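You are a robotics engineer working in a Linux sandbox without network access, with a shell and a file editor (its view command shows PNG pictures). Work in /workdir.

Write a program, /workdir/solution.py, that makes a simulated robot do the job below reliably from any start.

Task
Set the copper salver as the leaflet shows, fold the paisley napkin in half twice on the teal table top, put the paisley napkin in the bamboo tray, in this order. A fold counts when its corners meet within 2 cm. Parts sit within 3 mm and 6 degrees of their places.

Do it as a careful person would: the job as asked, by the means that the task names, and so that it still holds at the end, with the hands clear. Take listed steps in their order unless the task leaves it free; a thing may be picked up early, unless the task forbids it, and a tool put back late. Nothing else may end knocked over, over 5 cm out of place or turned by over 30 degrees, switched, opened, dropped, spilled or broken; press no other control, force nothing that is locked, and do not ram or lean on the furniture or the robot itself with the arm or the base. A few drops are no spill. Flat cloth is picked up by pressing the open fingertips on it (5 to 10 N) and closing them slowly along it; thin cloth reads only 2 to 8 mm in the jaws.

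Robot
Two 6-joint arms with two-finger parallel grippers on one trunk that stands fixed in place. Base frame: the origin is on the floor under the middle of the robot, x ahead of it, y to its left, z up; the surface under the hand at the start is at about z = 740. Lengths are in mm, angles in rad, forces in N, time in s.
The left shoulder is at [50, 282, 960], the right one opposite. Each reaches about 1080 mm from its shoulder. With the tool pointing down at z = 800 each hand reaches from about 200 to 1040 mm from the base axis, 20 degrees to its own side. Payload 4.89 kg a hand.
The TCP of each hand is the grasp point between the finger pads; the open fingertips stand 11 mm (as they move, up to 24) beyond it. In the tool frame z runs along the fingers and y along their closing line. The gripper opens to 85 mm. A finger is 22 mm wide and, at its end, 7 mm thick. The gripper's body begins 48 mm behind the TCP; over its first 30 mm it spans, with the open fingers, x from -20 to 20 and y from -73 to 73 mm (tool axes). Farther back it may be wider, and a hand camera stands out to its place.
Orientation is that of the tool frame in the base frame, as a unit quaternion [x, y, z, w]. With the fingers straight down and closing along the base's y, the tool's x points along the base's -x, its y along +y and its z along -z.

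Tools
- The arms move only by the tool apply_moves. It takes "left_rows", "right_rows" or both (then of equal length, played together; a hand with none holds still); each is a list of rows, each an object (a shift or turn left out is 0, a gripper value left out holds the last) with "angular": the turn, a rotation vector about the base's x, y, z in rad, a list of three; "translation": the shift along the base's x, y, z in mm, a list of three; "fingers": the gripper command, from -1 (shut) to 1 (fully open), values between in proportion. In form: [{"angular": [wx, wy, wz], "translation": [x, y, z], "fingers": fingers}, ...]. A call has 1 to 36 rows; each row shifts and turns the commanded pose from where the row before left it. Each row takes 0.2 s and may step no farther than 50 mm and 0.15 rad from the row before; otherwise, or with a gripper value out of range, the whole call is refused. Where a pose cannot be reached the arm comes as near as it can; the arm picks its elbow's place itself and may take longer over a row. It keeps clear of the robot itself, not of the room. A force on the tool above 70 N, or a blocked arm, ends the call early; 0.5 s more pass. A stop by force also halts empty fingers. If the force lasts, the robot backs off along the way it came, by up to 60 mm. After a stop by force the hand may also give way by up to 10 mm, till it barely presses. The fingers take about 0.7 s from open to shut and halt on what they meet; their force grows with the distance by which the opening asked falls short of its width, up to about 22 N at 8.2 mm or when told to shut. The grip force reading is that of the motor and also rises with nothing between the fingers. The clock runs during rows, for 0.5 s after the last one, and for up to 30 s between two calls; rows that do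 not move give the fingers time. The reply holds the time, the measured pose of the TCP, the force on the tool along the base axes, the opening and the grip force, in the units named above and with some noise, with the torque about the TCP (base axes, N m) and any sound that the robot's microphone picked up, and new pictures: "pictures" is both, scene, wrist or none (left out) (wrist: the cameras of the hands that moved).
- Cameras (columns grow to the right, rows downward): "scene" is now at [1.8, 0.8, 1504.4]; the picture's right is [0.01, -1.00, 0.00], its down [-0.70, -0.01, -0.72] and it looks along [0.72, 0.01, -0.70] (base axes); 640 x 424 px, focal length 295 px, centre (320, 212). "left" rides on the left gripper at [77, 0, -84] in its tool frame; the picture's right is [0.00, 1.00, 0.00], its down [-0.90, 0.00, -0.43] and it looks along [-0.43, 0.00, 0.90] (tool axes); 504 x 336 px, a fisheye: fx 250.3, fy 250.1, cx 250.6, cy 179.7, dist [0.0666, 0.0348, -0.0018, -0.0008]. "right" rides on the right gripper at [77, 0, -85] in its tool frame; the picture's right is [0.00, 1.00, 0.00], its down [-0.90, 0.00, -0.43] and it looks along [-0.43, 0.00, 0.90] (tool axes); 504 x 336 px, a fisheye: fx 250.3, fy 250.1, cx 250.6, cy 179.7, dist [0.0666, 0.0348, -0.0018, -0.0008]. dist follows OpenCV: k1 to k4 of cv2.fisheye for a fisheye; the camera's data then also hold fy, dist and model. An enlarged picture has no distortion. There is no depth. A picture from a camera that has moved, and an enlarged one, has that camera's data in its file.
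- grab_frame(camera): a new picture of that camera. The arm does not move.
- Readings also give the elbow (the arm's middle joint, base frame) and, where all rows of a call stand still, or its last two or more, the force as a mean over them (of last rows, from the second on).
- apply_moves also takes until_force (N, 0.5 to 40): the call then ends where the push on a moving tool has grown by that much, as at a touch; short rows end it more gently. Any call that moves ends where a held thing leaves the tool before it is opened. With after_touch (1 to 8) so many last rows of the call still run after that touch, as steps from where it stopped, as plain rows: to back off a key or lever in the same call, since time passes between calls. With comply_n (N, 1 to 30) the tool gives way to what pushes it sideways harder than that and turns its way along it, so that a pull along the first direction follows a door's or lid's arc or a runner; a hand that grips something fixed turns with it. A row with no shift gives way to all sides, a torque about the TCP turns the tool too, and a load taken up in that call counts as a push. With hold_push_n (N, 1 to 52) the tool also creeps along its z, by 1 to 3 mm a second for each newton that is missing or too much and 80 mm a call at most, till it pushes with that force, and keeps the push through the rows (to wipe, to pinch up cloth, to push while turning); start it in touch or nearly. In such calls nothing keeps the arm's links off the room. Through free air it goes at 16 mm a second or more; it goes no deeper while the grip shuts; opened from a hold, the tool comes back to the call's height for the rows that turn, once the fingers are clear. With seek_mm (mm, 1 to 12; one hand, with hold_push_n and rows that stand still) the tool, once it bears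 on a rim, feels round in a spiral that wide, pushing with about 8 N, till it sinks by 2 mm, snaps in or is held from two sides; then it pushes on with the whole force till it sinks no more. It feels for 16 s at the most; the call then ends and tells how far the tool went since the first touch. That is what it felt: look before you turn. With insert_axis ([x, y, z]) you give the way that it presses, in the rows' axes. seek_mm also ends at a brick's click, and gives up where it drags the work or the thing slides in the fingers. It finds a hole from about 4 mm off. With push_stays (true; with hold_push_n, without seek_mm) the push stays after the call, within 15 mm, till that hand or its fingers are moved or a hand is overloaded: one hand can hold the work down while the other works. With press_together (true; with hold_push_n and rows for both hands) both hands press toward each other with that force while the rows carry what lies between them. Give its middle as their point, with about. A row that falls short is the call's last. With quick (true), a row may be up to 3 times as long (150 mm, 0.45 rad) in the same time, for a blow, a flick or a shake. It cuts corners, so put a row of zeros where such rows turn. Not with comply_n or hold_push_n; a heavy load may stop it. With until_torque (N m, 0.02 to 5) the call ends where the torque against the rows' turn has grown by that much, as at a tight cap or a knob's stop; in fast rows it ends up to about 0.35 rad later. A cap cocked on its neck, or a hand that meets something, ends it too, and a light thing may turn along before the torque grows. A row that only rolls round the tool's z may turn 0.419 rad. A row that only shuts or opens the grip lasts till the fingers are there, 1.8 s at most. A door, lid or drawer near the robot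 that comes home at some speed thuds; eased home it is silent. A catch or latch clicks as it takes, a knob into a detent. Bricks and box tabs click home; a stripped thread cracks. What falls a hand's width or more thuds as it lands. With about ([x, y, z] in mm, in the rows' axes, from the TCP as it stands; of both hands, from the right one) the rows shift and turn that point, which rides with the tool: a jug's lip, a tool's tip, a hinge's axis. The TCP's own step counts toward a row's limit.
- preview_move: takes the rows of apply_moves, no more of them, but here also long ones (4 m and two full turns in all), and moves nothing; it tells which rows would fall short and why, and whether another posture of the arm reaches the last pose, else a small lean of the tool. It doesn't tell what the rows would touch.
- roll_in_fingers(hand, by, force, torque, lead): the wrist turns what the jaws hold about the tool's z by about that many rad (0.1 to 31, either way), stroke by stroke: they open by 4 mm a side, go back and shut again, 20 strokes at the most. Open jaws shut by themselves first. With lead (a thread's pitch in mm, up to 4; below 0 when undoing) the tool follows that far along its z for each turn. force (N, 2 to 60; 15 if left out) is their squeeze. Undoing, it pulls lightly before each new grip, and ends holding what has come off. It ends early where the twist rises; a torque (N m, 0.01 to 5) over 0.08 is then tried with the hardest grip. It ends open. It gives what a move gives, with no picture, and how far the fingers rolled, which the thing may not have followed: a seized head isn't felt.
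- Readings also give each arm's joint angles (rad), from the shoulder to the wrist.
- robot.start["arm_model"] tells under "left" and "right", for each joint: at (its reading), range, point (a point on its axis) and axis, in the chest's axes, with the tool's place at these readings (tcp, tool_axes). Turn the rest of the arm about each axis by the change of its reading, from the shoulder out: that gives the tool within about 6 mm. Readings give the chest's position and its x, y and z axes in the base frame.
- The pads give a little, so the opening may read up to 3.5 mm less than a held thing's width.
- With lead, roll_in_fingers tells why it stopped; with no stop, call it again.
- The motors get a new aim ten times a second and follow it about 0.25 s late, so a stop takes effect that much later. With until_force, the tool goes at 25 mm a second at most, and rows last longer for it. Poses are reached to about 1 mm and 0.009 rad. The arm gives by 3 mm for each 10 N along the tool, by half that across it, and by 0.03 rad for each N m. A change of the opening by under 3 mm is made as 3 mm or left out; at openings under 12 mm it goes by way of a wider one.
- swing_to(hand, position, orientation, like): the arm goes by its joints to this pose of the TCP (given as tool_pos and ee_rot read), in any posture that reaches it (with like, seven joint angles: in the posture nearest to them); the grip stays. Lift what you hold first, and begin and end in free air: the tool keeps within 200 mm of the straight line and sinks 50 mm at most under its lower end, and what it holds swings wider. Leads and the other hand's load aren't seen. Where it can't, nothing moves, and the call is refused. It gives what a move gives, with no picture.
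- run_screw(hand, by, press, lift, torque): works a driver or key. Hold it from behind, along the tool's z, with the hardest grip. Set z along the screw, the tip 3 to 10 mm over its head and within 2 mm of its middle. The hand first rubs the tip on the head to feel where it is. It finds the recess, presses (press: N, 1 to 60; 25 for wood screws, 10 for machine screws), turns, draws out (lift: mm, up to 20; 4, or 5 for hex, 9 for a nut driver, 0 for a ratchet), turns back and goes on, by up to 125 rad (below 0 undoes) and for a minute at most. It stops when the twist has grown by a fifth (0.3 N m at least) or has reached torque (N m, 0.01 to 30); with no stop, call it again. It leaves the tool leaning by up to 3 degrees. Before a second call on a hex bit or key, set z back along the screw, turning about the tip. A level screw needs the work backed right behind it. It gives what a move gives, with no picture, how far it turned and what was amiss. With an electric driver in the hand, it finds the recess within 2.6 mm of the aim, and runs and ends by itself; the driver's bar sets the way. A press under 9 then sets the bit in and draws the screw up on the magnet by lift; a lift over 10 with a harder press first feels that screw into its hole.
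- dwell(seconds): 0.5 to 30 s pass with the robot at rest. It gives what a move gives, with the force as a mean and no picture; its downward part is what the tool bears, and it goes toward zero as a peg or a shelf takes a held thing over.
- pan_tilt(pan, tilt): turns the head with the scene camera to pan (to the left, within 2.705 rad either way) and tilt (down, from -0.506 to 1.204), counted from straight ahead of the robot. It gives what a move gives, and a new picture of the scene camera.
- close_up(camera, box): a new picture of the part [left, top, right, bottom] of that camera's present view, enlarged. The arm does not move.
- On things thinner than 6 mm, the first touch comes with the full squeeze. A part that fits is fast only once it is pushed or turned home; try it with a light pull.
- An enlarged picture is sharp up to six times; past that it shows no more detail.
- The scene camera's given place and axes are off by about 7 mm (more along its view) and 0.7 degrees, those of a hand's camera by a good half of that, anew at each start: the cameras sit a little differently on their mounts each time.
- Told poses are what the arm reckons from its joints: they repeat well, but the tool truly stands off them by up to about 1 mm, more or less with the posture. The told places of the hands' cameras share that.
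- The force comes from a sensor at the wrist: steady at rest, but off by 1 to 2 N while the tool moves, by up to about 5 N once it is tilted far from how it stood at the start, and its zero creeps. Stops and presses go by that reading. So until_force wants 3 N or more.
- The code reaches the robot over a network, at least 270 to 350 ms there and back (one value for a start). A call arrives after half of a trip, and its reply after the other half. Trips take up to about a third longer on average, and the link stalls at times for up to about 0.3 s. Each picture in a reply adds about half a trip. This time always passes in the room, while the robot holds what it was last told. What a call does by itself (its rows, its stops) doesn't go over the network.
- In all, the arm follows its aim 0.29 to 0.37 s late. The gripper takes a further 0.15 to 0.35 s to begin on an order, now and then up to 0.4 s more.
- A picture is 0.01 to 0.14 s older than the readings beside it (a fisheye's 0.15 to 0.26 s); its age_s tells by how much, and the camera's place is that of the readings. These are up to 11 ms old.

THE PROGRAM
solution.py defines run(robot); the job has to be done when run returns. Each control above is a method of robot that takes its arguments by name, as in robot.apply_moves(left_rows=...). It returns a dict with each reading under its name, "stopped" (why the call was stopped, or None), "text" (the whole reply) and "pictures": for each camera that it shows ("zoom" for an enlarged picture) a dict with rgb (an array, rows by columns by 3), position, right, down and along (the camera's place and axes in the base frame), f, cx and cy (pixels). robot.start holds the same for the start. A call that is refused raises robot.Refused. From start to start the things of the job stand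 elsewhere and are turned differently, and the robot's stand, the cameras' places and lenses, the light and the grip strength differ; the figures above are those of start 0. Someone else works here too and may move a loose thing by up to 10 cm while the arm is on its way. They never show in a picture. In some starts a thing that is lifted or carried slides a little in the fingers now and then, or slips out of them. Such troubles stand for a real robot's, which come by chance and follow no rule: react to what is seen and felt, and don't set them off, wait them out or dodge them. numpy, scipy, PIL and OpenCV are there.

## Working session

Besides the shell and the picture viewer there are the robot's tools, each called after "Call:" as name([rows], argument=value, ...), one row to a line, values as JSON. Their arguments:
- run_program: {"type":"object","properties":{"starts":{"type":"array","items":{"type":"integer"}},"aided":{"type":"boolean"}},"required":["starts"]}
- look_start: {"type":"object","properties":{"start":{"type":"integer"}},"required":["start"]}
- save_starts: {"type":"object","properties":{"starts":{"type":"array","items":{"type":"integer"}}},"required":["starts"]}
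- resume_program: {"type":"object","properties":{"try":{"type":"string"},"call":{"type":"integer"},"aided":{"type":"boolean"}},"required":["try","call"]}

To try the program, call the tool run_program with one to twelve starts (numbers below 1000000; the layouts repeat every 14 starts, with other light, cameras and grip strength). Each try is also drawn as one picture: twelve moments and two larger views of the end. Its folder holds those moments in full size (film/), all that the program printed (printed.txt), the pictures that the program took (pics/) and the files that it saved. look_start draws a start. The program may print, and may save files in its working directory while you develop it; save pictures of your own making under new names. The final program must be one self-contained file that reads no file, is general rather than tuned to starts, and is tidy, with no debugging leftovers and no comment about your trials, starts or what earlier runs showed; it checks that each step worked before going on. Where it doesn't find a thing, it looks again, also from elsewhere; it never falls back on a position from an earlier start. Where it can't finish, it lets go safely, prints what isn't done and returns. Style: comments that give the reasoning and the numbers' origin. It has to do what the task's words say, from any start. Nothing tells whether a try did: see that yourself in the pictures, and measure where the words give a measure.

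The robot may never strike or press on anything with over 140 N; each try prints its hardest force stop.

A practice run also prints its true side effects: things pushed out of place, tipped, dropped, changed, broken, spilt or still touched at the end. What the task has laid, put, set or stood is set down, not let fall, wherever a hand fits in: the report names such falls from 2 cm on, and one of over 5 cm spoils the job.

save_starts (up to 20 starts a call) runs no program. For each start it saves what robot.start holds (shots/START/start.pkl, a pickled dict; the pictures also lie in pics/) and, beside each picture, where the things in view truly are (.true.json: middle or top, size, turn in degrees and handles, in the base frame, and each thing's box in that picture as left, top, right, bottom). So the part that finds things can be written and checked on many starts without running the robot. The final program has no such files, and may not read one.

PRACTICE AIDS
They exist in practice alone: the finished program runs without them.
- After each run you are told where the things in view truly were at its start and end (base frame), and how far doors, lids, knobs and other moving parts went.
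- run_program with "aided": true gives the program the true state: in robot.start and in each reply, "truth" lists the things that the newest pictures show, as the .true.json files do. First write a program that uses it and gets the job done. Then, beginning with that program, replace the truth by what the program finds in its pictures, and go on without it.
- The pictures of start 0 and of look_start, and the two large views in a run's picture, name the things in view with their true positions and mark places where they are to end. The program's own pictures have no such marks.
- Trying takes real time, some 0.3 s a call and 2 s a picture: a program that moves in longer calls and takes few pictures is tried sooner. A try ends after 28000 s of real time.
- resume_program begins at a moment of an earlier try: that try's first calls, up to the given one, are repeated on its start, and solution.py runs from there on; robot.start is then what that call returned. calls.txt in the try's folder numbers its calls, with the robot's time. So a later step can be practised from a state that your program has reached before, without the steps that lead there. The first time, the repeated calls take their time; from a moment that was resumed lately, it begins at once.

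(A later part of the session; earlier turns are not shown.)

```bash
cd /workdir && cat src/f_cloth.py
```

```text
# ---------------------------------------------------------------- the napkin: what it looks like

FLAT, HALF = 341.0, 168.0       # the napkin's side, and what a fold with its round crease leaves of it
BORDER = 19.0                   # from the hem to the blue band of the print
TRAY, TRAY_RIM, TRAY_FLOOR = 245.0, 28.0, 5.0       # the tray's side, and its heights over the table
CORNERS = np.array([[-1, 1], [-1, -1], [1, -1], [1, 1]])    # near left, near right, far right, far left


def rectangle(middle, size, yaw=0.0):
    return middle + (CORNERS * np.array(size) / 2) @ level_turn(yaw).T


def extent(corners):
    """A four-cornered outline's length from near to far, and its width."""
    return length(CORNERS.T @ corners) / 2


def is_spread(corners):
    return bool(extent(corners).min() > (FLAT + HALF) / 2)


def facing(corners):
    """An outline's yaw, as the mean over its four sides."""
    ahead, left = CORNERS.T @ corners
    return float(bearing(ahead + [left[1], -left[0]]))


def within(corners, places, margin=0.0):
    """Which places lie in a rectangular outline, widened by the margin."""
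    local = (places[..., :2] - corners.mean(0)) @ level_turn(facing(corners))
    return (abs(local) < extent(corners) / 2 + margin).all(-1)


def is_bamboo(rgb, limit=-0.085):
    """In light or shade, bamboo is more yellow than red; the napkin's red print is the reverse."""
    return blueness(rgb) < np.minimum(limit, -redness(rgb))


def patch_with_most(mask, marks):
    """The connected part of a mask that holds most of the marks; none if that is under 80."""
    labels, _ = ndimage.label(mask)
    votes = np.bincount(labels[marks & mask], minlength=1)
    return (labels == votes.argmax()) & (votes.max() >= 80)


def cloth_points(view, grid, tray):
    """The points of a 1 mm grid that the napkin covers, and those of the blue band on its top layer.

    The napkin is the pale patch with blue on it. Glare takes half of the colour out of the teal,
    so pale is what lies less than 40 % of the way from the napkin's own cream to the teal. Where
    the tray is, it must also be nearer to the cream than to the palest tenth of the bamboo.
    """
    rgb = view.sample(grid)
    cloth = band = np.zeros(grid.shape[:2], bool)
    if is_teal(rgb).any():
        table = np.median(rgb[is_teal(rgb)], 0)
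        lit = rgb.max(-1) > 0.55 * table[1]         # unlike the black fingers
        blue = ndimage.binary_opening((blueness(rgb) > blueness(table) + 0.055) & (redness(rgb) > -0.4) & lit)
        band = blue & patch_with_most(ndimage.binary_dilation(blue, iterations=6), blue)    # 12 mm bridges its dots
    if band.any():
        cream = ground_colour(rgb[ndimage.binary_dilation(band, iterations=5)])
        pale = (redness(rgb) > 0.6 * redness(cream) + 0.4 * redness(table)) & lit
        wood = is_bamboo(rgb) & within(tray, grid, 25)
        if wood.any():
            limit = (blueness(cream) + np.percentile(blueness(rgb[wood]), 90)) / 2
            pale &= ~(is_bamboo(rgb, limit) & within(tray, grid, 25))
        whole = ndimage.binary_opening(ndimage.binary_closing(blue | pale, iterations=3), iterations=2)
        cloth = patch_with_most(whole, band)
    return grid[cloth][:, :2], grid[band][:, :2]


def outermost(points, direction):
    return points[np.argsort(points @ direction)[-3:]].mean(0)


def outline_of(points, like, near, far):
    """The four corners of a patch, in the order that fits an earlier outline best. It was sought
    between two values of x; a side that is cut off there gets the length that it had before, or,
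    as the spread napkin gathers a little when pushed and stretches again when drawn, its full one."""
    yaw = np.radians(cv2.minAreaRect(points.astype(np.float32))[2])
    corners = np.array([outermost(points, way) for way in CORNERS @ level_turn(yaw).T])
    corners = min((np.roll(corners, count, 0) for count in range(4)),
                  key=lambda one: abs(extent(one) - extent(like)).sum() + 60 * abs(wrapped(facing(one) - facing(like))))
    for end, other in ((0, 3), (3, 0), (1, 2), (2, 1)):
        side = unit(corners[end] - corners[other])
        # Smoothing takes 3 mm off a cut and rounds its ends, so the corner's neighbours have a say.
        nearby = points[length(points - corners[end]) < 30, 0]
        if (any(nearby < near + 5) and side[0] < -0.7) or (any(nearby > far - 5) and side[0] > 0.7):
            corners[end] = corners[other] + side * (FLAT if is_spread(like) else length(like[end] - like[other]))
    return corners


# ---------------------------------------------------------------- the napkin: handling it

CLOTH = "right"             # the hand on the tray's side
OVERHANG = 24.0             # the cloth is stiff enough to stand out so far; at 35 mm it hangs down
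GAP = 4.0                   # between the fingertips and the table's brink as they take the overhang
TILT = np.radians(60)       # of the tool from the vertical as they do; more is out of the wrist's range
APART = 132.0               # the least distance at which the two hands can work side by side
# Empty jaws read under 0.9 mm. One layer reads 1.4 mm or more, two 1.9 and four 3.1 to 4.8;
# a hem that hung down is bunched in them to 7 mm or more.
THICKER, BUNCHED = {1: 1.1, 2: 1.65, 4: 2.85}, 6.0


def tip_pose(side, tip, tilt, yaw=0.0):
    """The pose that has the shut fingertips at a place, pointing down and ahead by the tilt.
    The jaws close over and under the cloth, and the camera is out of the way to that side."""
    rotation = turn([0, 0, yaw]) @ turn([0, -tilt, 0]) @ pointing_down(-SIDE[side] * np.pi / 2)
    return tip - fingertip(0) * rotation[:, 2], rotation


class Napkin:
    """Folds the napkin and lays it in the tray.

    A pinch from above leaves a ruck that spoils a fold. So an edge is slid a little over the
    table's brink, taken by its faces, and laid over like a page, the rest staying on the table.
    """

    def __init__(self, rig, table, salver, middle, tray):
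        self.rig, self.brink, self.salver = rig, table.near, salver
        self.corners = rectangle(middle, (FLAT, FLAT))      # the outlines as last seen
        self.tray = rectangle(tray, (TRAY, TRAY))
        self.band = None                                    # the points of the top layer's blue band

    # -- where things are

    def watch(self, corners, spare):
        """Bring the camera over an outline. Turned to the right, it has a wide view along x that
        is free of the fingers from 10 degrees right of the vertical to 36 degrees left of it."""
        low, high = corners.min(0) - spare, corners.max(0) + spare
        height = max(260, (high[1] - low[1]) / 0.9)
        rotation = pointing_down(np.pi / 2)
        place = at(low + [100, 0.19 * height], TABLE + height) - rotation @ CAMERA
        self.rig.travel({CLOTH: (within_reach(CLOTH, place, rotation), rotation), "left": parked("left")}, width=OPEN)

    def measure_brink(self):
        """The x of the table's near edge, from straight above, where its front face is hidden."""
        for aside, span in ((0, 70), (-200, 150)):
            middle = np.array([self.brink, self.corners[:, 1].mean() + aside])
            self.watch(rectangle(middle, (110, 110)), 35)
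            grid = level_grid(middle - [span, 60], middle + [span, 170], TABLE, 0.5)
            profile = np.median(redness(self.rig.look(CLOTH).sample(grid)), 1)
            teal = profile < np.median(profile[:20]) - 0.08
            if teal.sum() > 8 and np.median(profile[:20]) > -0.08:
                self.brink = float(grid[teal.argmax(), 0, 0])
                return
        raise Trouble("the table's edge was not seen")

    def measure_tray(self):
        for spare in (35, 35, 110, 35):
            self.watch(self.tray, spare)
            before = self.tray.mean(0)
            grid = level_grid(before - 300, before + 300, TABLE + TRAY_RIM, 3)
            score, middle, yaw = best_rectangle(is_bamboo(self.rig.look(CLOTH).sample(grid)), grid, (TRAY, TRAY), 25)
            if score > 0.3:
                self.tray = rectangle(middle, (TRAY, TRAY), yaw)
            if score > 0.55 and length(middle - before) < 30:
                return
        raise Trouble("the tray was not found")

    def measure(self, expected, spares=(35, 35, 110, 35)):
        """Find the napkin's outline, which should be about the expected one, in views with so much
        to spare round it. The floor is as pale as the napkin, and so is the leaflet, which may
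        touch it as it lies at first; so the search keeps between the two, where one end always shows."""
        near, far = self.brink + 3, self.brink + (FLAT + 20 if is_spread(expected) else 600)
        self.corners = expected
        for spare in spares:
            self.watch(self.corners, spare)
            before = self.corners.mean(0)
            view = self.rig.look_closely(CLOTH, at(before, TABLE), extent(expected).max() * 0.6 + 2 * spare - 30)
            grid = level_grid((near, before[1] - 330), (far, before[1] + 330), TABLE + 2)
            points, self.band = cloth_points(view, grid, self.tray)
            if len(points):
                self.corners = outline_of(points, expected, near, far)
                misshapen = abs(extent(self.corners) - extent(expected)).max() > 30
                if length(self.corners.mean(0) - before) < 25 and not misshapen:
                    return
        raise Trouble("the napkin was not found in the shape that it should have")

    def far_corner(self, hand, expected, height):
        """While a hand holds the near edge up, its camera sees the far corner on its side.
        The reckoning is good to 1 cm, so what seems to lie much further off is something else."""
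        view = self.rig.look_closely(hand, at(expected, TABLE), 80)
        points, _ = cloth_points(view, level_grid(expected - 70, expected + 70, TABLE + height), self.tray)
        corner = outermost(points, [1, SIDE[hand]]) if len(points) else expected
        return corner if length(corner - expected) < 30 else expected

    def lane(self, wanted, right, left):
        """The y nearest to the wanted one that leaves so much room to the tray and to the salver."""
        low = self.tray[:, 1].max() + right
        high = rectangle(self.salver.middle, 2 * SALVER_HALF, self.salver.yaw)[:, 1].min() - left
        return float(np.clip(wanted, low, high)) if low < high else (low + high) / 2

    def squared(self, near, y):
        """The outline as it would lie square to the table, with its near edge at that x. The napkin
        is cut a degree askew; spread out, its edges matter, as both corners must overhang alike."""
        corners = self.corners - self.corners.mean(0)
        yaw = bearing(corners[3] - corners[2]) - np.pi / 2 if is_spread(corners) else facing(corners)
        corners = corners @ level_turn(yaw)
        return corners + [near - corners[:2, 0].mean(), y]

    # -- sliding

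    def drag(self, aim, beyond=0):
        """Slide the napkin under pressing fingertips till its outline is the aim, and look.

        It clings to itself more than to the table, so folded layers go together under one open
        hand. Spread out it would wrinkle, so both hands draw it, near its sides. They press so
        many mm beyond their usual spots.
        """
        rig, corners = self.rig, self.corners
        yaw, middle = facing(corners), corners.mean(0)
        swing, way = wrapped(facing(aim) - yaw), aim.mean(0) - middle
        if is_spread(corners):
            inset = beyond + (OVERHANG + 25 if way[0] < 5 else FLAT / 2)
            spots = {hand: (corner + level_turn(yaw) @ [inset, -25 * SIDE[hand]], yaw - SIDE[hand] * np.pi / 2)
                     for hand, corner in zip(SIDE, corners)}
            width, push = 0, 6
        else:
            spots, width, push = {CLOTH: (middle + [beyond, 0], -swing / 2)}, OPEN, 8
        # The push is taken up at 16 mm a second, so the fingertips start only 8 mm up.
        height = TABLE + TRAY_FLOOR * within(self.tray, middle) + fingertip(width) + 8
        rig.travel({hand: (at(spot, height), pointing_down(own)) for hand, (spot, own) in spots.items()}, width=width)
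        shares = np.linspace(0, 1, 3 + int(max(length(way) / 8, abs(swing) / 0.07)))
        rows = {}
        for hand, (spot, _) in spots.items():
            track = [share * way + level_turn(share * swing) @ (spot - middle) for share in shares]
            rows[hand] = [{"translation": [*step, 0], "angular": [0, 0, swing * shares[1]]}
                          for step in np.diff(track, axis=0).tolist()] + [STILL]
        rig.play({hand: [STILL] * 5 for hand in spots}, hold_push_n=push)
        place, rotation = rig.place(CLOTH)[:2], rig.rotation(CLOTH)
        rig.play(rows, hold_push_n=push)
        # Even if that was stopped, the napkin has gone as far as the hand has.
        expected = rig.place(CLOTH)[:2] + (corners - place) @ (rig.rotation(CLOTH) @ rotation.T)[:2, :2].T
        self.withdraw(spots, [45 * UP])
        self.measure(expected)

    def withdraw(self, hands, offsets):
        ways = {hand: [(self.rig.place(hand) + offset, None) for offset in offsets] for hand in hands}
        with suppress(Lost):        # cloth that clung to the fingers has dropped off, as it should
            self.rig.move(ways, step=10, strict=False)

    def turn_left(self, quarters, y):
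        """Bring all of the napkin onto the table at that y, turned by so many quarter turns."""
        self.corners = np.roll(self.corners, quarters, 0)
        self.drag(self.squared(self.brink + 12, y))

    def slide_to_brink(self, y, overhang):
        """A push of a few mm is lost in the cloth's give, so too much overhang is taken well back.
        Fingertips that slid over the cloth would do so again, so each try presses another spot."""
        for beyond in (0, 8, 16, 4, 12, 20, 0):
            miss = self.squared(self.brink - overhang, y) - self.corners
            if abs(miss[:2, 0].mean()) < 4 and abs(miss[:2, 0]).max() < 6 and abs(miss[:2, 1].mean()) < 15 \
                    and abs(miss[3, 1] - miss[0, 1]) < 12:
                return
            self.drag(self.squared(self.brink - (5 if miss[:2, 0].mean() > 4 else overhang), y), beyond)
        raise Trouble("the napkin does not slide to the table's edge")

    # -- lifting

    def take_edge(self, y, overhang, grips, width, layers):
        """Slide the napkin to the brink at that y and shut the jaws over and under its overhang.
        From its outline, grips gives each hand's camera side and y. Returns the fingertips' places."""
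        rig = self.rig
        for _ in range(3):
            self.slide_to_brink(y, overhang)
            tips = {hand: (side, np.array([self.brink - GAP, own, TABLE - 1]))
                    for hand, (side, own) in grips(self.corners).items()}
            ways = {hand: [tip_pose(side, tip + [-30, 0, 90], TILT / 2), tip_pose(side, tip - [40, 0, 0], TILT)]
                    for hand, (side, tip) in tips.items()}
            rig.travel({hand: way[0] for hand, way in ways.items()}, width=width)
            rig.move({hand: way[1:] for hand, way in ways.items()}, step=30)
            rig.move({hand: [tip_pose(side, tip, TILT)] for hand, (side, tip) in tips.items()}, step=10)
            rig.jaws(tips, 0)
            if all(THICKER[layers] < rig.width(hand) < BUNCHED for hand in tips):
                return {hand: tip for hand, (_, tip) in tips.items()}
            print("Again: the jaws did not take all layers of the napkin's edge flat")
            rig.jaws(tips, width)
            rig.move({hand: way[::-1] for hand, way in ways.items()}, step=15, strict=False)
            self.measure(self.corners)
            self.turn_left(0, y)        # back on the table, hanging hems lie flat and all corners show
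        raise Trouble("the napkin's edge was not caught")

    def let_go(self, hands, ahead):
        """Open, and wipe the hem that stands in the jaws down in the direction ahead; a wide stroke
        of the fingers would ruck the top layer. If a step was cut short with the cloth held up or
        at the brink, it is first laid on the table, far enough in not to slide off."""
        rig = self.rig
        places = {hand: rig.place(hand) for hand in hands if THICKER[1] < rig.width(hand) < 25}
        if any(place[2] > TABLE + 60 or place[0] < self.brink + 10 for place in places.values()):
            rig.move({hand: [(at(place, max(place[2], TABLE + 60)), None),
                             (np.array([max(place[0], self.brink + 130), place[1], TABLE + 60]), None)]
                      for hand, place in places.items()}, step=15, strict=False)
        rig.jaws(hands, min(map(rig.width, hands)) + 12)
        self.withdraw(hands, [at(35 * ahead, 10), at(35 * ahead, 60)])

    def attempt(self, hands, ahead, action):
        """Do something with the cloth in the jaws and let go. If it is cut short, as by a slip,
        it is begun anew, provided that the napkin has fallen back into the shape that it had."""
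        for last in (False, False, True):
            try:
                try:
                    return action()
                finally:
                    self.let_go(hands, ahead)
            except Trouble as trouble:
                if last:
                    raise
                print(f"Again: {trouble}")
                self.measure(self.corners)

    def lay_over(self, y):
        """Lay the near edge on the far one, with the napkin's middle at that y. Returns the far
        corners, as they were seen before the top layer hid them."""
        first = is_spread(self.corners)
        inset = 16 if first else 22         # a finger is 22 mm wide; the strip's two hems may differ by 6 mm

        def grips(corners):
            left = corners[0, 1] - inset
            return {"left": ("left", left), "right": ("right", min(corners[1, 1] + inset, left - APART))}

        def follow(places, marks):
            """Marks are the fingertips' offsets from their places, and the share of the tilt left."""
            self.rig.move({hand: [tip_pose(hand, places[hand] + mark[:3], mark[3] * TILT) for mark in marks]
                           for hand in SIDE}, step=15, strict=False)

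        # The strip's lower layer stands out 4 mm further than is seen from above.
        tips = self.take_edge(y, OVERHANG, grips, 55, 1) if first else self.take_edge(y, OVERHANG - 4, grips, 65, 2)
        held, far = dict(zip(SIDE, self.corners)), dict(zip(SIDE, self.corners[::-1]))
        # Up and a little back: that draws the far edge 106 mm nearer, into easy reach, and leaves
        # the lifted half taut. The strip's far corner on the right is its crease, 12 mm high.
        follow(tips, np.array([(-10, 0, 25, 0.85), (-28, 0, 70, 0.6), (-47, 0, 125, 0.45), (23, 0, 150, 0.3)]))
        far = {hand: self.far_corner(hand, far[hand] - [106, 0], 2 if first or hand == "left" else 12) for hand in SIDE}
        # Then over and down, aiming short by the cloth in the jaws. The cloth hangs straight, so
        # a slope of 45 degrees lays it without slack; the hands stop 24 mm up, too high to crumple
        # it. They keep their distance; of the strip's corners, the left ones are the napkin's own.
        # As measured, one layer runs straighter to the jaws than two do and so needs them further
        # ahead, and the left corners curl a little inwards.
        further, curl = (20, 3) if first else (10, 3)
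        aside = np.mean([far[hand][1] - held[hand][1] for hand in (SIDE if first else ["left"])]) + curl
        ends = {hand: np.array([far[hand][0] - (tip[0] - held[hand][0]) + further, tip[1], TABLE])
                for hand, tip in tips.items()}
        follow(ends, np.array([(-160, 0.2 * aside, 135, 0.15), (-103, 0.7 * aside, 100, 0),
                               (-60, aside, 60, 0), (-26, aside, 24, 0)]))
        return far

    def check_corner(self, index, *under):
        """The blue band tells where the top layer's corner is. No layer may stand out from it, and it
        must lie on any corner under it, as that was last seen. If not, look again from higher up."""
        for last in (False, True):
            outward = level_turn(facing(self.corners)) @ CORNERS[index]
            top = outermost(self.band, outward) + BORDER * outward
            apart = length(top - np.array([self.corners[index], *under])).max()
            if apart < 20 + 5:      # the task's 2 cm, and this measurement's error
                return
            if last:
                raise Trouble(f"the napkin's corners lie {apart:.0f} mm apart")
            self.measure(self.corners, (80, 35))

    def fold(self, y):
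        first = is_spread(self.corners)
        far = self.attempt(SIDE, heading(0.0), lambda: self.lay_over(y))
        self.measure(np.array([far["left"] - [HALF, 0], far["right"] - [HALF, 0], far["right"], far["left"]]))
        self.check_corner(3, far["left"])
        if first:
            self.check_corner(2, far["right"])

    def fold_once(self):
        self.measure_brink()
        self.measure_tray()
        self.measure(self.corners)
        # The strip's corners will sweep 20 mm past its ends as it is turned.
        self.fold(self.lane(self.corners[:, 1].mean(), FLAT / 2 + 45, FLAT / 2 + 45))

    def fold_again(self):
        y = self.lane(self.corners[:, 1].mean(), FLAT / 2 + 45, FLAT / 2 + 45)
        self.turn_left(1, y)
        # Near the robot's middle both arms reach; each camera stands out 100 mm to the side.
        self.fold(self.lane(np.clip(y, -120, -20), HALF / 2 + 100, HALF / 2 + 100))

    def carry(self, y):
        """Draw the napkin into the tray; returns the outline that it should then have.

        It is held just by its four corners, so that they cannot part. Lifted, its layers would
        curl under, so it stays low: it swings round behind the hand and trails over the tray's
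        near left corner, where its edges cross the rims lengthwise and cannot catch.
        """
        inset = 30          # the corners may lie 12 mm apart, and half a finger is 11 mm
        tip = self.take_edge(y, OVERHANG + 3, lambda corners: {CLOTH: ("left", corners[1, 1] + inset)}, 75, 4)[CLOTH]
        straight = bearing(tip[:2] - self.tray.mean(0))
        trailing = np.clip(facing(self.tray) + 0.75 * np.pi, straight - 0.2, straight + 0.3)
        yaw = trailing - np.pi / 4
        end = self.tray.mean(0) - level_turn(yaw) @ (HALF / 2 - np.array([40, inset]))     # the hem falls 40 mm on
        marks = [(tip + [-10, 0, 25], 0.9, 0), (tip + [5, -60, 42], 0.7, 0.25)]
        marks += [(at(end + share * length(end - tip[:2]) * heading(trailing), TABLE + z), tilt, turned)
                  for share, z, tilt, turned in ((0.55, 58, 0.5, 0.75), (0.08, 55, 0.3, 1), (0, TRAY_FLOOR + 18, 0, 1))]
        poses = [tip_pose("left", place, tilt * TILT, turned * yaw) for place, tilt, turned in marks]
        self.rig.move({CLOTH: [(within_reach(CLOTH, *pose), pose[1]) for pose in poses]}, step=15, strict=False)
        return rectangle(self.tray.mean(0), extent(self.corners), yaw)

    def lay_in_tray(self):
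        self.measure_tray()
        for quarters in (2, 0, 0, 0):       # the second fold left the four corners on the far left
            middle, yaw = self.tray.mean(0), facing(self.tray)
            if within(self.tray, self.corners.mean(0), -45):
                self.drag(rectangle(middle, extent(self.corners), yaw + np.pi / 2))
            else:
                # Its corner is to start on the tray's diagonal, but 200 mm or more from the rim, for it
                # takes so long to swing round. Being turned, it sweeps 40 mm past its sides.
                aside = max((middle[0] - self.brink) * np.tan(np.pi / 4 - yaw), TRAY / 2 + 200)
                y = self.lane(middle[1] + aside + 55, HALF / 2 + 55, HALF / 2 + 55)
                self.turn_left(quarters, y)
                self.measure(self.attempt([CLOTH], heading(yaw - np.pi / 2), lambda: self.carry(y)))
            self.measure_tray()
            if within(self.tray, self.corners, -5).all():       # the wall is 5 mm thick
                return self.check_corner(1)
            print("Again: the napkin does not lie wholly in the tray")
        raise Trouble("the napkin does not lie wholly in the tray")
```

```bash
cd /workdir && rm -rf dev/src_058 && cp -r src dev/src_058 && cp solution.py dev/solution_058.py && ls
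```

```text
dev
m0.png
m1.png
m2.png
pics
runs
shots
solution.py
src
start0
```

Call:
run_program(starts=[126,131,132,133,134,135,136,137,138,139,141,142])

```text
start 126: the program ran to its end; ended at 895 s after 432 calls; force stops 0; side effects: none; picture: runs/058_start126/film.png
truly, at the start (base frame, mm): glass holder middle [730.0, 412.0, 760.0], turned 16.0 degrees; guest glass middle [853.0, 381.0, 780.0], turned 100.0 degrees; glass holder middle [740.0, 170.0, 760.0], turned 85.0 degrees; guest glass middle [657.0, 194.0, 780.0], turned -88.0 degrees; sugar pot middle [726.0, 67.0, 760.0], turned 111.0 degrees; sugar pot lid middle [628.0, 111.0, 755.0], turned 106.0 degrees; paisley napkin middle [830.0, -179.0, 740.0], its own corners [[651.0, -4.0, 741.0], [658.0, -347.0, 741.0], [1000.0, -347.0, 741.0], [993.0, -3.0, 741.0]], 100% lying open; teal table top top [963.0, -150.0, 740.0], turned -90.0 degrees; guest basket top [866.0, -507.0, 745.0], turned -89.0 degrees; copper salver middle [878.0, 180.0, 746.0], turned -90.0 degrees
truly, at the end (base frame, mm): glass holder middle [847.0, 216.0, 764.0], turned -90.0 degrees; guest glass middle [848.0, 226.0, 794.0], turned 90.0 degrees; glass holder middle [847.0, 126.0, 764.0], turned -90.0 degrees; guest glass middle [848.0, 136.0, 794.0], turned -84.0 degrees; sugar pot middle [915.0, 180.0, 764.0], turned 121.0 degrees; sugar pot lid middle [916.0, 180.0, 792.0], turned 114.0 degrees; paisley napkin middle [865.0, -509.0, 749.0], its own corners [[955.0, -591.0, 748.0], [952.0, -586.0, 747.0], [948.0, -589.0, 746.0], [944.0, -578.0, 749.0]], 26% lying open; teal table top top [963.0, -150.0, 740.0], turned -90.0 degrees; guest basket top [866.0, -507.0, 745.0], turned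 -89.0 degrees
Again: the glass holder slipped out of the fingers
Again: the glass holder slipped out of the fingers
Again: the glass holder slipped out of the fingers
Again: the glass holder slipped out of the fingers
Done: the salver is set and the napkin lies folded twice in the tray.

start 131: the program ran to its end; ended at 624 s after 284 calls; force stops 0; side effects: none; picture: runs/058_start131/film.png
truly, at the start (base frame, mm): glass holder middle [881.0, 468.0, 760.0], turned 50.0 degrees; guest glass middle [641.0, 350.0, 780.0], turned -92.0 degrees; glass holder middle [733.0, 305.0, 760.0], turned 88.0 degrees; guest glass middle [659.0, 516.0, 780.0], turned 135.0 degrees; sugar pot middle [742.0, 187.0, 760.0], turned -117.0 degrees; sugar pot lid middle [635.0, 200.0, 755.0], turned -88.0 degrees; paisley napkin middle [858.0, -87.0, 740.0], its own corners [[676.0, 85.0, 741.0], [690.0, -259.0, 741.0], [1031.0, -251.0, 741.0], [1017.0, 92.0, 741.0]], 100% lying open; teal table top top [963.0, -50.0, 740.0], turned -90.0 degrees; guest basket top [783.0, -419.0, 745.0], turned -91.0 degrees; bamboo tray middle [783.0, -419.0, 754.0], turned -91.0 degrees; copper salver middle [878.0, 280.0, 746.0], turned -90.0 degrees
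truly, at the end (base frame, mm): glass holder middle [846.0, 315.0, 764.0], turned -91.0 degrees; guest glass middle [845.0, 235.0, 794.0], turned -102.0 degrees; glass holder middle [845.0, 225.0, 764.0], turned -91.0 degrees; guest glass middle [847.0, 324.0, 794.0], turned 116.0 degrees; sugar pot middle [914.0, 278.0, 764.0], turned -113.0 degrees; sugar pot lid middle [914.0, 278.0, 792.0], turned -77.0 degrees; paisley napkin middle [782.0, -420.0, 749.0], its own corners [[869.0, -500.0, 748.0], [860.0, -498.0, 747.0], [870.0, -499.0, 746.0], [867.0, -487.0, 749.0]], 27% lying open; teal table top top [963.0, -50.0, 740.0], turned -90.0 degrees; guest basket top [783.0, -419.0, 745.0], turned -91.0 degrees; bamboo tray middle [783.0, -419.0, 754.0], turned -91.0 degrees
Done: the salver is set and the napkin lies folded twice in the tray.

start 132: the program ran to its end; ended at 635 s after 294 calls; force stops 0; side effects: none; picture: runs/058_start132/film.png
truly, at the start (base frame, mm): glass holder middle [686.0, 448.0, 760.0], turned 107.0 degrees; guest glass middle [783.0, 547.0, 780.0], turned 114.0 degrees; glass holder middle [751.0, 348.0, 760.0], turned 87.0 degrees; guest glass middle [631.0, 284.0, 780.0], turned -144.0 degrees; sugar pot middle [748.0, 164.0, 760.0], turned -95.0 degrees; sugar pot lid middle [658.0, 193.0, 755.0], turned -97.0 degrees; paisley napkin middle [788.0, -70.0, 740.0], its own corners [[606.0, 102.0, 741.0], [620.0, -241.0, 741.0], [961.0, -235.0, 741.0], [947.0, 109.0, 741.0]], 100% lying open; teal table top top [963.0, -50.0, 740.0], turned -90.0 degrees; guest basket top [875.0, -435.0, 745.0], turned -82.0 degrees; copper salver middle [878.0, 280.0, 746.0], turned -90.0 degrees
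truly, at the end (base frame, mm): glass holder middle [847.0, 314.0, 764.0], turned -91.0 degrees; guest glass middle [847.0, 324.0, 794.0], turned 94.0 degrees; glass holder middle [847.0, 225.0, 764.0], turned -91.0 degrees; guest glass middle [848.0, 234.0, 794.0], turned -148.0 degrees; sugar pot middle [915.0, 280.0, 764.0], turned -85.0 degrees; sugar pot lid middle [915.0, 280.0, 792.0], turned -88.0 degrees; paisley napkin middle [877.0, -431.0, 749.0], its own corners [[974.0, -500.0, 748.0], [970.0, -496.0, 747.0], [972.0, -500.0, 746.0], [970.0, -485.0, 755.0]], 27% lying open; teal table top top [963.0, -50.0, 740.0], turned -90.0 degrees; guest basket top [875.0, -435.0, 745.0], turned -82.0 degrees
Done: the salver is set and the napkin lies folded twice in the tray.

start 133: the program ran to its end; ended at 764 s after 387 calls; force stops 0; side effects: none; picture: runs/058_start133/film.png
truly, at the start (base frame, mm): glass holder middle [840.0, 344.0, 760.0], turned 57.0 degrees; guest glass middle [735.0, 287.0, 780.0], turned 101.0 degrees; glass holder middle [782.0, 180.0, 760.0], turned 93.0 degrees; guest glass middle [703.0, 195.0, 780.0], turned 4.0 degrees; sugar pot middle [795.0, 90.0, 760.0], turned -89.0 degrees; sugar pot lid middle [706.0, 84.0, 755.0], turned 101.0 degrees; paisley napkin middle [853.0, -172.0, 740.0], its own corners [[674.0, 3.0, 741.0], [682.0, -341.0, 741.0], [1023.0, -339.0, 741.0], [1015.0, 4.0, 741.0]], 100% lying open; teal table top top [1013.0, -150.0, 740.0], turned -90.0 degrees; guest basket top [883.0, -508.0, 745.0], turned -93.0 degrees
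truly, at the end (base frame, mm): glass holder middle [894.0, 216.0, 764.0], turned -92.0 degrees; guest glass middle [894.0, 225.0, 794.0], turned 99.0 degrees; glass holder middle [896.0, 126.0, 764.0], turned -90.0 degrees; guest glass middle [896.0, 136.0, 794.0], turned 1.0 degrees; sugar pot middle [963.0, 179.0, 764.0], turned -79.0 degrees; sugar pot lid middle [963.0, 180.0, 792.0], turned 111.0 degrees; paisley napkin middle [886.0, -509.0, 748.0], its own corners [[965.0, -597.0, 749.0], [968.0, -593.0, 749.0], [964.0, -594.0, 746.0], [950.0, -591.0, 751.0]], 27% lying open; teal table top top [1013.0, -150.0, 740.0], turned -90.0 degrees; guest basket top [883.0, -508.0, 745.0], turned -93.0 degrees
Again: the glass does not go into its seat
Done: the salver is set and the napkin lies folded twice in the tray.

start 134: the program ran to its end; ended at 591 s after 288 calls; force stops 0; side effects: none; picture: runs/058_start134/film.png
truly, at the start (base frame, mm): glass holder middle [850.0, 386.0, 760.0], turned 134.0 degrees; guest glass middle [683.0, 355.0, 780.0], turned -88.0 degrees; glass holder middle [695.0, 191.0, 760.0], turned 89.0 degrees; guest glass middle [713.0, 88.0, 780.0], turned -1.0 degrees; sugar pot middle [605.0, 250.0, 760.0], turned -120.0 degrees; sugar pot lid middle [637.0, 105.0, 755.0], turned -88.0 degrees; paisley napkin middle [840.0, -158.0, 740.0], its own corners [[664.0, 20.0, 741.0], [666.0, -324.0, 741.0], [1007.0, -328.0, 741.0], [1005.0, 15.0, 741.0]], 100% lying open; teal table top top [963.0, -150.0, 740.0], turned -90.0 degrees; guest basket top [871.0, -462.0, 745.0], turned -90.0 degrees; bamboo tray middle [871.0, -462.0, 754.0], turned -90.0 degrees; copper salver middle [878.0, 180.0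, 746.0], turned -90.0 degrees
truly, at the end (base frame, mm): glass holder middle [847.0, 215.0, 764.0], turned -91.0 degrees; guest glass middle [847.0, 225.0, 794.0], turned -99.0 degrees; glass holder middle [847.0, 126.0, 764.0], turned -90.0 degrees; guest glass middle [847.0, 135.0, 794.0], turned 3.0 degrees; sugar pot middle [915.0, 180.0, 764.0], turned -125.0 degrees; sugar pot lid middle [915.0, 180.0, 792.0], turned -78.0 degrees; paisley napkin middle [872.0, -461.0, 749.0], its own corners [[961.0, -544.0, 747.0], [956.0, -539.0, 746.0], [952.0, -542.0, 746.0], [953.0, -529.0, 757.0]], 27% lying open; teal table top top [963.0, -150.0, 740.0], turned -90.0 degrees; guest basket top [871.0, -462.0, 745.0], turned -90.0 degrees
Done: the salver is set and the napkin lies folded twice in the tray.

start 135: the program ran to its end; ended at 666 s after 319 calls; force stops 0; side effects: none; picture: runs/058_start135/film.png
truly, at the start (base frame, mm): glass holder middle [867.0, 338.0, 760.0], turned 56.0 degrees; guest glass middle [669.0, 267.0, 780.0], turned -84.0 degrees; glass holder middle [750.0, 181.0, 760.0], turned 92.0 degrees; guest glass middle [653.0, 358.0, 780.0], turned 156.0 degrees; sugar pot middle [649.0, 180.0, 760.0], turned -82.0 degrees; sugar pot lid middle [650.0, 65.0, 755.0], turned 54.0 degrees; paisley napkin middle [851.0, -175.0, 740.0], its own corners [[683.0, 11.0, 741.0], [670.0, -333.0, 741.0], [1011.0, -353.0, 741.0], [1024.0, -9.0, 741.0]], 100% lying open; teal table top top [963.0, -150.0, 740.0], turned -90.0 degrees; guest basket top [839.0, -517.0, 745.0], turned -94.0 degrees; copper salver middle [878.0, 180.0, 746.0], turned -90.0 degrees
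truly, at the end (base frame, mm): glass holder middle [847.0, 217.0, 764.0], turned -92.0 degrees; guest glass middle [848.0, 134.0, 794.0], turned -90.0 degrees; glass holder middle [847.0, 125.0, 764.0], turned -91.0 degrees; guest glass middle [848.0, 226.0, 794.0], turned 145.0 degrees; sugar pot middle [913.0, 179.0, 764.0], turned -83.0 degrees; sugar pot lid middle [914.0, 178.0, 792.0], turned 70.0 degrees; paisley napkin middle [839.0, -514.0, 749.0], its own corners [[918.0, -603.0, 748.0], [908.0, -598.0, 747.0], [918.0, -601.0, 746.0], [918.0, -594.0, 750.0]], 26% lying open; teal table top top [963.0, -150.0, 740.0], turned -90.0 degrees; guest basket top [839.0, -517.0, 745.0], turned -94.0 degrees; bamboo tray middle [839.0, -517.0, 754.0], turned -94.0 degrees
Again: the glass is no longer where it was seen
Done: the salver is set and the napkin lies folded twice in the tray.

start 136: the program ran to its end; ended at 612 s after 290 calls; force stops 0; side effects: none; picture: runs/058_start136/film.png
truly, at the start (base frame, mm): glass holder middle [786.0, 558.0, 760.0], turned -169.0 degrees; guest glass middle [700.0, 456.0, 780.0], turned 104.0 degrees; glass holder middle [771.0, 351.0, 760.0], turned 91.0 degrees; guest glass middle [687.0, 372.0, 780.0], turned -85.0 degrees; sugar pot middle [767.0, 257.0, 760.0], turned 94.0 degrees; sugar pot lid middle [681.0, 287.0, 755.0], turned -115.0 degrees; paisley napkin middle [880.0, 20.0, 740.0], its own corners [[705.0, 199.0, 741.0], [705.0, -144.0, 741.0], [1046.0, -151.0, 741.0], [1046.0, 192.0, 741.0]], 100% lying open; teal table top top [1013.0, 50.0, 740.0], turned -90.0 degrees; guest basket top [913.0, -329.0, 745.0], turned -79.0 degrees; copper salver middle [928.0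, 380.0, 746.0], turned -90.0 degrees
truly, at the end (base frame, mm): glass holder middle [897.0, 415.0, 764.0], turned -91.0 degrees; guest glass middle [898.0, 425.0, 794.0], turned 99.0 degrees; glass holder middle [897.0, 325.0, 764.0], turned -91.0 degrees; guest glass middle [897.0, 335.0, 794.0], turned -90.0 degrees; sugar pot middle [964.0, 379.0, 764.0], turned 99.0 degrees; sugar pot lid middle [965.0, 379.0, 792.0], turned -109.0 degrees; paisley napkin middle [903.0, -327.0, 749.0], its own corners [[1000.0, -392.0, 749.0], [1002.0, -387.0, 748.0], [1005.0, -388.0, 746.0], [995.0, -378.0, 751.0]], 27% lying open; teal table top top [1013.0, 50.0, 740.0], turned -90.0 degrees; guest basket top [913.0, -329.0, 745.0], turned -79.0 degrees
Done: the salver is set and the napkin lies folded twice in the tray.

start 137: the program ran to its end; ended at 685 s after 324 calls; force stops 0; side effects: none; picture: runs/058_start137/film.png
truly, at the start (base frame, mm): glass holder middle [687.0, 423.0, 760.0], turned 91.0 degrees; guest glass middle [826.0, 379.0, 780.0], turned 127.0 degrees; glass holder middle [670.0, 179.0, 760.0], turned 77.0 degrees; guest glass middle [721.0, 315.0, 780.0], turned -89.0 degrees; sugar pot middle [735.0, 83.0, 760.0], turned -92.0 degrees; sugar pot lid middle [648.0, 69.0, 755.0], turned -90.0 degrees; paisley napkin middle [819.0, -131.0, 740.0], its own corners [[630.0, 33.0, 741.0], [658.0, -309.0, 741.0], [999.0, -288.0, 741.0], [971.0, 54.0, 741.0]], 100% lying open; teal table top top [963.0, -150.0, 740.0], turned -90.0 degrees; guest basket top [791.0, -551.0, 745.0], turned -100.0 degrees; bamboo tray middle [791.0, -551.0, 754.0], turned -100.0 degrees; copper salver middle [878.0, 180.0,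 746.0], turned -90.0 degrees
truly, at the end (base frame, mm): glass holder middle [847.0, 216.0, 764.0], turned -91.0 degrees; guest glass middle [847.0, 134.0, 794.0], turned 107.0 degrees; glass holder middle [846.0, 125.0, 764.0], turned -89.0 degrees; guest glass middle [848.0, 225.0, 794.0], turned -97.0 degrees; sugar pot middle [915.0, 180.0, 764.0], turned -81.0 degrees; sugar pot lid middle [915.0, 179.0, 792.0], turned -76.0 degrees; paisley napkin middle [795.0, -551.0, 749.0], its own corners [[870.0, -644.0, 748.0], [862.0, -640.0, 747.0], [866.0, -643.0, 746.0], [866.0, -634.0, 749.0]], 27% lying open; teal table top top [963.0, -150.0, 740.0], turned -90.0 degrees; guest basket top [791.0, -551.0, 745.0], turned -100.0 degrees; bamboo tray middle [791.0, -551.0, 754.0], turned -100.0 degrees
Again: the glass is no longer where it was seen
Done: the salver is set and the napkin lies folded twice in the tray.

start 138: the program ran to its end; ended at 669 s after 312 calls; force stops 0; side effects: none; picture: runs/058_start138/film.png
truly, at the start (base frame, mm): glass holder middle [813.0, 332.0, 760.0], turned 154.0 degrees; guest glass middle [792.0, 436.0, 780.0], turned 169.0 degrees; glass holder middle [735.0, 219.0, 760.0], turned 89.0 degrees; guest glass middle [645.0, 157.0, 780.0], turned -143.0 degrees; sugar pot middle [738.0, 95.0, 760.0], turned 10.0 degrees; sugar pot lid middle [688.0, 311.0, 755.0], turned 112.0 degrees; paisley napkin middle [854.0, -165.0, 740.0], its own corners [[674.0, 9.0, 741.0], [683.0, -334.0, 741.0], [1025.0, -332.0, 741.0], [1016.0, 11.0, 741.0]], 100% lying open; teal table top top [963.0, -150.0, 740.0], turned -90.0 degrees; guest basket top [831.0, -522.0, 745.0], turned -110.0 degrees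; bamboo tray middle [831.0, -522.0, 754.0], turned -110.0 degrees; copper salver middle [878.0, 180.0, 746.0], turned -90.0 degrees
truly, at the end (base frame, mm): glass holder middle [847.0, 215.0, 764.0], turned -91.0 degrees; guest glass middle [847.0, 225.0, 794.0], turned 154.0 degrees; glass holder middle [846.0, 127.0, 764.0], turned -91.0 degrees; guest glass middle [847.0, 136.0, 794.0], turned -143.0 degrees; sugar pot middle [916.0, 180.0, 764.0], turned 20.0 degrees; sugar pot lid middle [917.0, 180.0, 792.0], turned 102.0 degrees; paisley napkin middle [830.0, -521.0, 749.0], its own corners [[880.0, -630.0, 748.0], [881.0, -622.0, 747.0], [882.0, -625.0, 746.0], [880.0, -615.0, 749.0]], 27% lying open; teal table top top [963.0, -150.0, 740.0], turned -90.0 degrees; guest basket top [831.0, -522.0, 745.0], turned -110.0 degrees; bamboo tray middle [831.0, -522.0, 754.0], turned -110.0 degrees
Again: the glass holder is no longer where it was seen
Done: the salver is set and the napkin lies folded twice in the tray.

start 139: the program ran to its end; ended at 598 s after 286 calls; force stops 0; side effects: none; picture: runs/058_start139/film.png
truly, at the start (base frame, mm): glass holder middle [893.0, 524.0, 760.0], turned 155.0 degrees; guest glass middle [688.0, 351.0, 780.0], turned -88.0 degrees; glass holder middle [792.0, 409.0, 760.0], turned 171.0 degrees; guest glass middle [730.0, 264.0, 780.0], turned 105.0 degrees; sugar pot middle [788.0, 170.0, 760.0], turned -106.0 degrees; sugar pot lid middle [697.0, 166.0, 755.0], turned -118.0 degrees; paisley napkin middle [889.0, -87.0, 740.0], its own corners [[711.0, 89.0, 741.0], [717.0, -254.0, 741.0], [1058.0, -255.0, 741.0], [1052.0, 88.0, 741.0]], 100% lying open; teal table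 top top [1013.0, -50.0, 740.0], turned -90.0 degrees; guest basket top [930.0, -466.0, 745.0], turned -95.0 degrees; copper salver middle [928.0, 280.0, 746.0], turned -90.0 degrees
truly, at the end (base frame, mm): glass holder middle [897.0, 315.0, 764.0], turned -92.0 degrees; guest glass middle [897.0, 325.0, 794.0], turned -93.0 degrees; glass holder middle [898.0, 225.0, 764.0], turned -89.0 degrees; guest glass middle [898.0, 234.0, 794.0], turned 106.0 degrees; sugar pot middle [964.0, 279.0, 764.0], turned -99.0 degrees; sugar pot lid middle [964.0, 279.0, 792.0], turned -110.0 degrees; paisley napkin middle [913.0, -462.0, 749.0], its own corners [[992.0, -550.0, 748.0], [984.0, -546.0, 747.0], [991.0, -549.0, 746.0], [991.0, -542.0, 749.0]], 27% lying open; teal table top top [1013.0, -50.0, 740.0], turned -90.0 degrees; guest basket top [930.0, -466.0, 745.0], turned -95.0 degrees
Done: the salver is set and the napkin lies folded twice in the tray.

start 141: the program ran to its end; ended at 618 s after 284 calls; force stops 0; side effects: none; picture: runs/058_start141/film.png
truly, at the start (base frame, mm): glass holder middle [898.0, 386.0, 760.0], turned 142.0 degrees; guest glass middle [674.0, 375.0, 780.0], turned -159.0 degrees; glass holder middle [738.0, 134.0, 760.0], turned 89.0 degrees; guest glass middle [645.0, 181.0, 780.0], turned 70.0 degrees; sugar pot middle [747.0, 46.0, 760.0], turned -88.0 degrees; sugar pot lid middle [646.0, 69.0, 755.0], turned -104.0 degrees; paisley napkin middle [814.0, -178.0, 740.0], its own corners [[626.0, -13.0, 741.0], [652.0, -355.0, 741.0], [993.0, -336.0, 741.0], [966.0, 5.0, 741.0]], 100% lying open; teal table top top [963.0, -150.0, 740.0], turned -90.0 degrees; guest basket top [765.0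, -528.0, 745.0], turned -79.0 degrees; copper salver middle [878.0, 180.0, 746.0], turned -90.0 degrees; bamboo tray middle [765.0, -528.0, 754.0], turned -79.0 degrees
truly, at the end (base frame, mm): glass holder middle [847.0, 215.0, 764.0], turned -91.0 degrees; guest glass middle [848.0, 225.0, 794.0], turned -174.0 degrees; glass holder middle [846.0, 126.0, 764.0], turned -90.0 degrees; guest glass middle [847.0, 135.0, 794.0], turned 70.0 degrees; sugar pot middle [915.0, 180.0, 764.0], turned -74.0 degrees; sugar pot lid middle [915.0, 180.0, 792.0], turned -90.0 degrees; paisley napkin middle [766.0, -530.0, 749.0], its own corners [[858.0, -606.0, 748.0], [845.0, -606.0, 747.0], [852.0, -605.0, 746.0], [854.0, -602.0, 749.0]], 27% lying open; teal table top top [963.0, -150.0, 740.0], turned -90.0 degrees; guest basket top [765.0, -528.0, 745.0], turned -79.0 degrees; bamboo tray middle [765.0, -528.0, 754.0], turned -79.0 degrees
Done: the salver is set and the napkin lies folded twice in the tray.

start 142: the program ran to its end; ended at 660 s after 317 calls; force stops 0; side effects: none; picture: runs/058_start142/film.png
truly, at the start (base frame, mm): glass holder middle [760.0, 402.0, 760.0], turned 39.0 degrees; guest glass middle [638.0, 257.0, 780.0], turned 109.0 degrees; glass holder middle [730.0, 264.0, 760.0], turned 115.0 degrees; guest glass middle [718.0, 495.0, 780.0], turned 66.0 degrees; sugar pot middle [729.0, 101.0, 760.0], turned -82.0 degrees; sugar pot lid middle [637.0, 122.0, 755.0], turned -25.0 degrees; paisley napkin middle [826.0, -108.0, 740.0], its own corners [[644.0, 64.0, 741.0], [658.0, -280.0, 741.0], [999.0, -272.0, 741.0], [985.0, 71.0, 741.0]], 100% lying open; teal table top top [963.0, -100.0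, 740.0], turned -90.0 degrees; guest basket top [911.0, -446.0, 745.0], turned -105.0 degrees; bamboo tray middle [911.0, -446.0, 754.0], turned -105.0 degrees; copper salver middle [878.0, 230.0, 746.0], turned -90.0 degrees
truly, at the end (base frame, mm): glass holder middle [846.0, 266.0, 764.0], turned -91.0 degrees; guest glass middle [848.0, 184.0, 794.0], turned 105.0 degrees; glass holder middle [847.0, 175.0, 764.0], turned -90.0 degrees; guest glass middle [847.0, 275.0, 794.0], turned 43.0 degrees; sugar pot middle [915.0, 229.0, 764.0], turned -72.0 degrees; sugar pot lid middle [915.0, 229.0, 792.0], turned -15.0 degrees; paisley napkin middle [910.0, -454.0, 749.0], its own corners [[977.0, -550.0, 748.0], [977.0, -548.0, 747.0], [967.0, -555.0, 746.0], [978.0, -530.0, 752.0]], 28% lying open; teal table top top [963.0, -100.0, 740.0], turned -90.0 degrees; guest basket top [911.0, -446.0, 745.0], turned -105.0 degrees
Again: the glass is no longer where it was seen
Done: the salver is set and the napkin lies folded twice in the tray.
```

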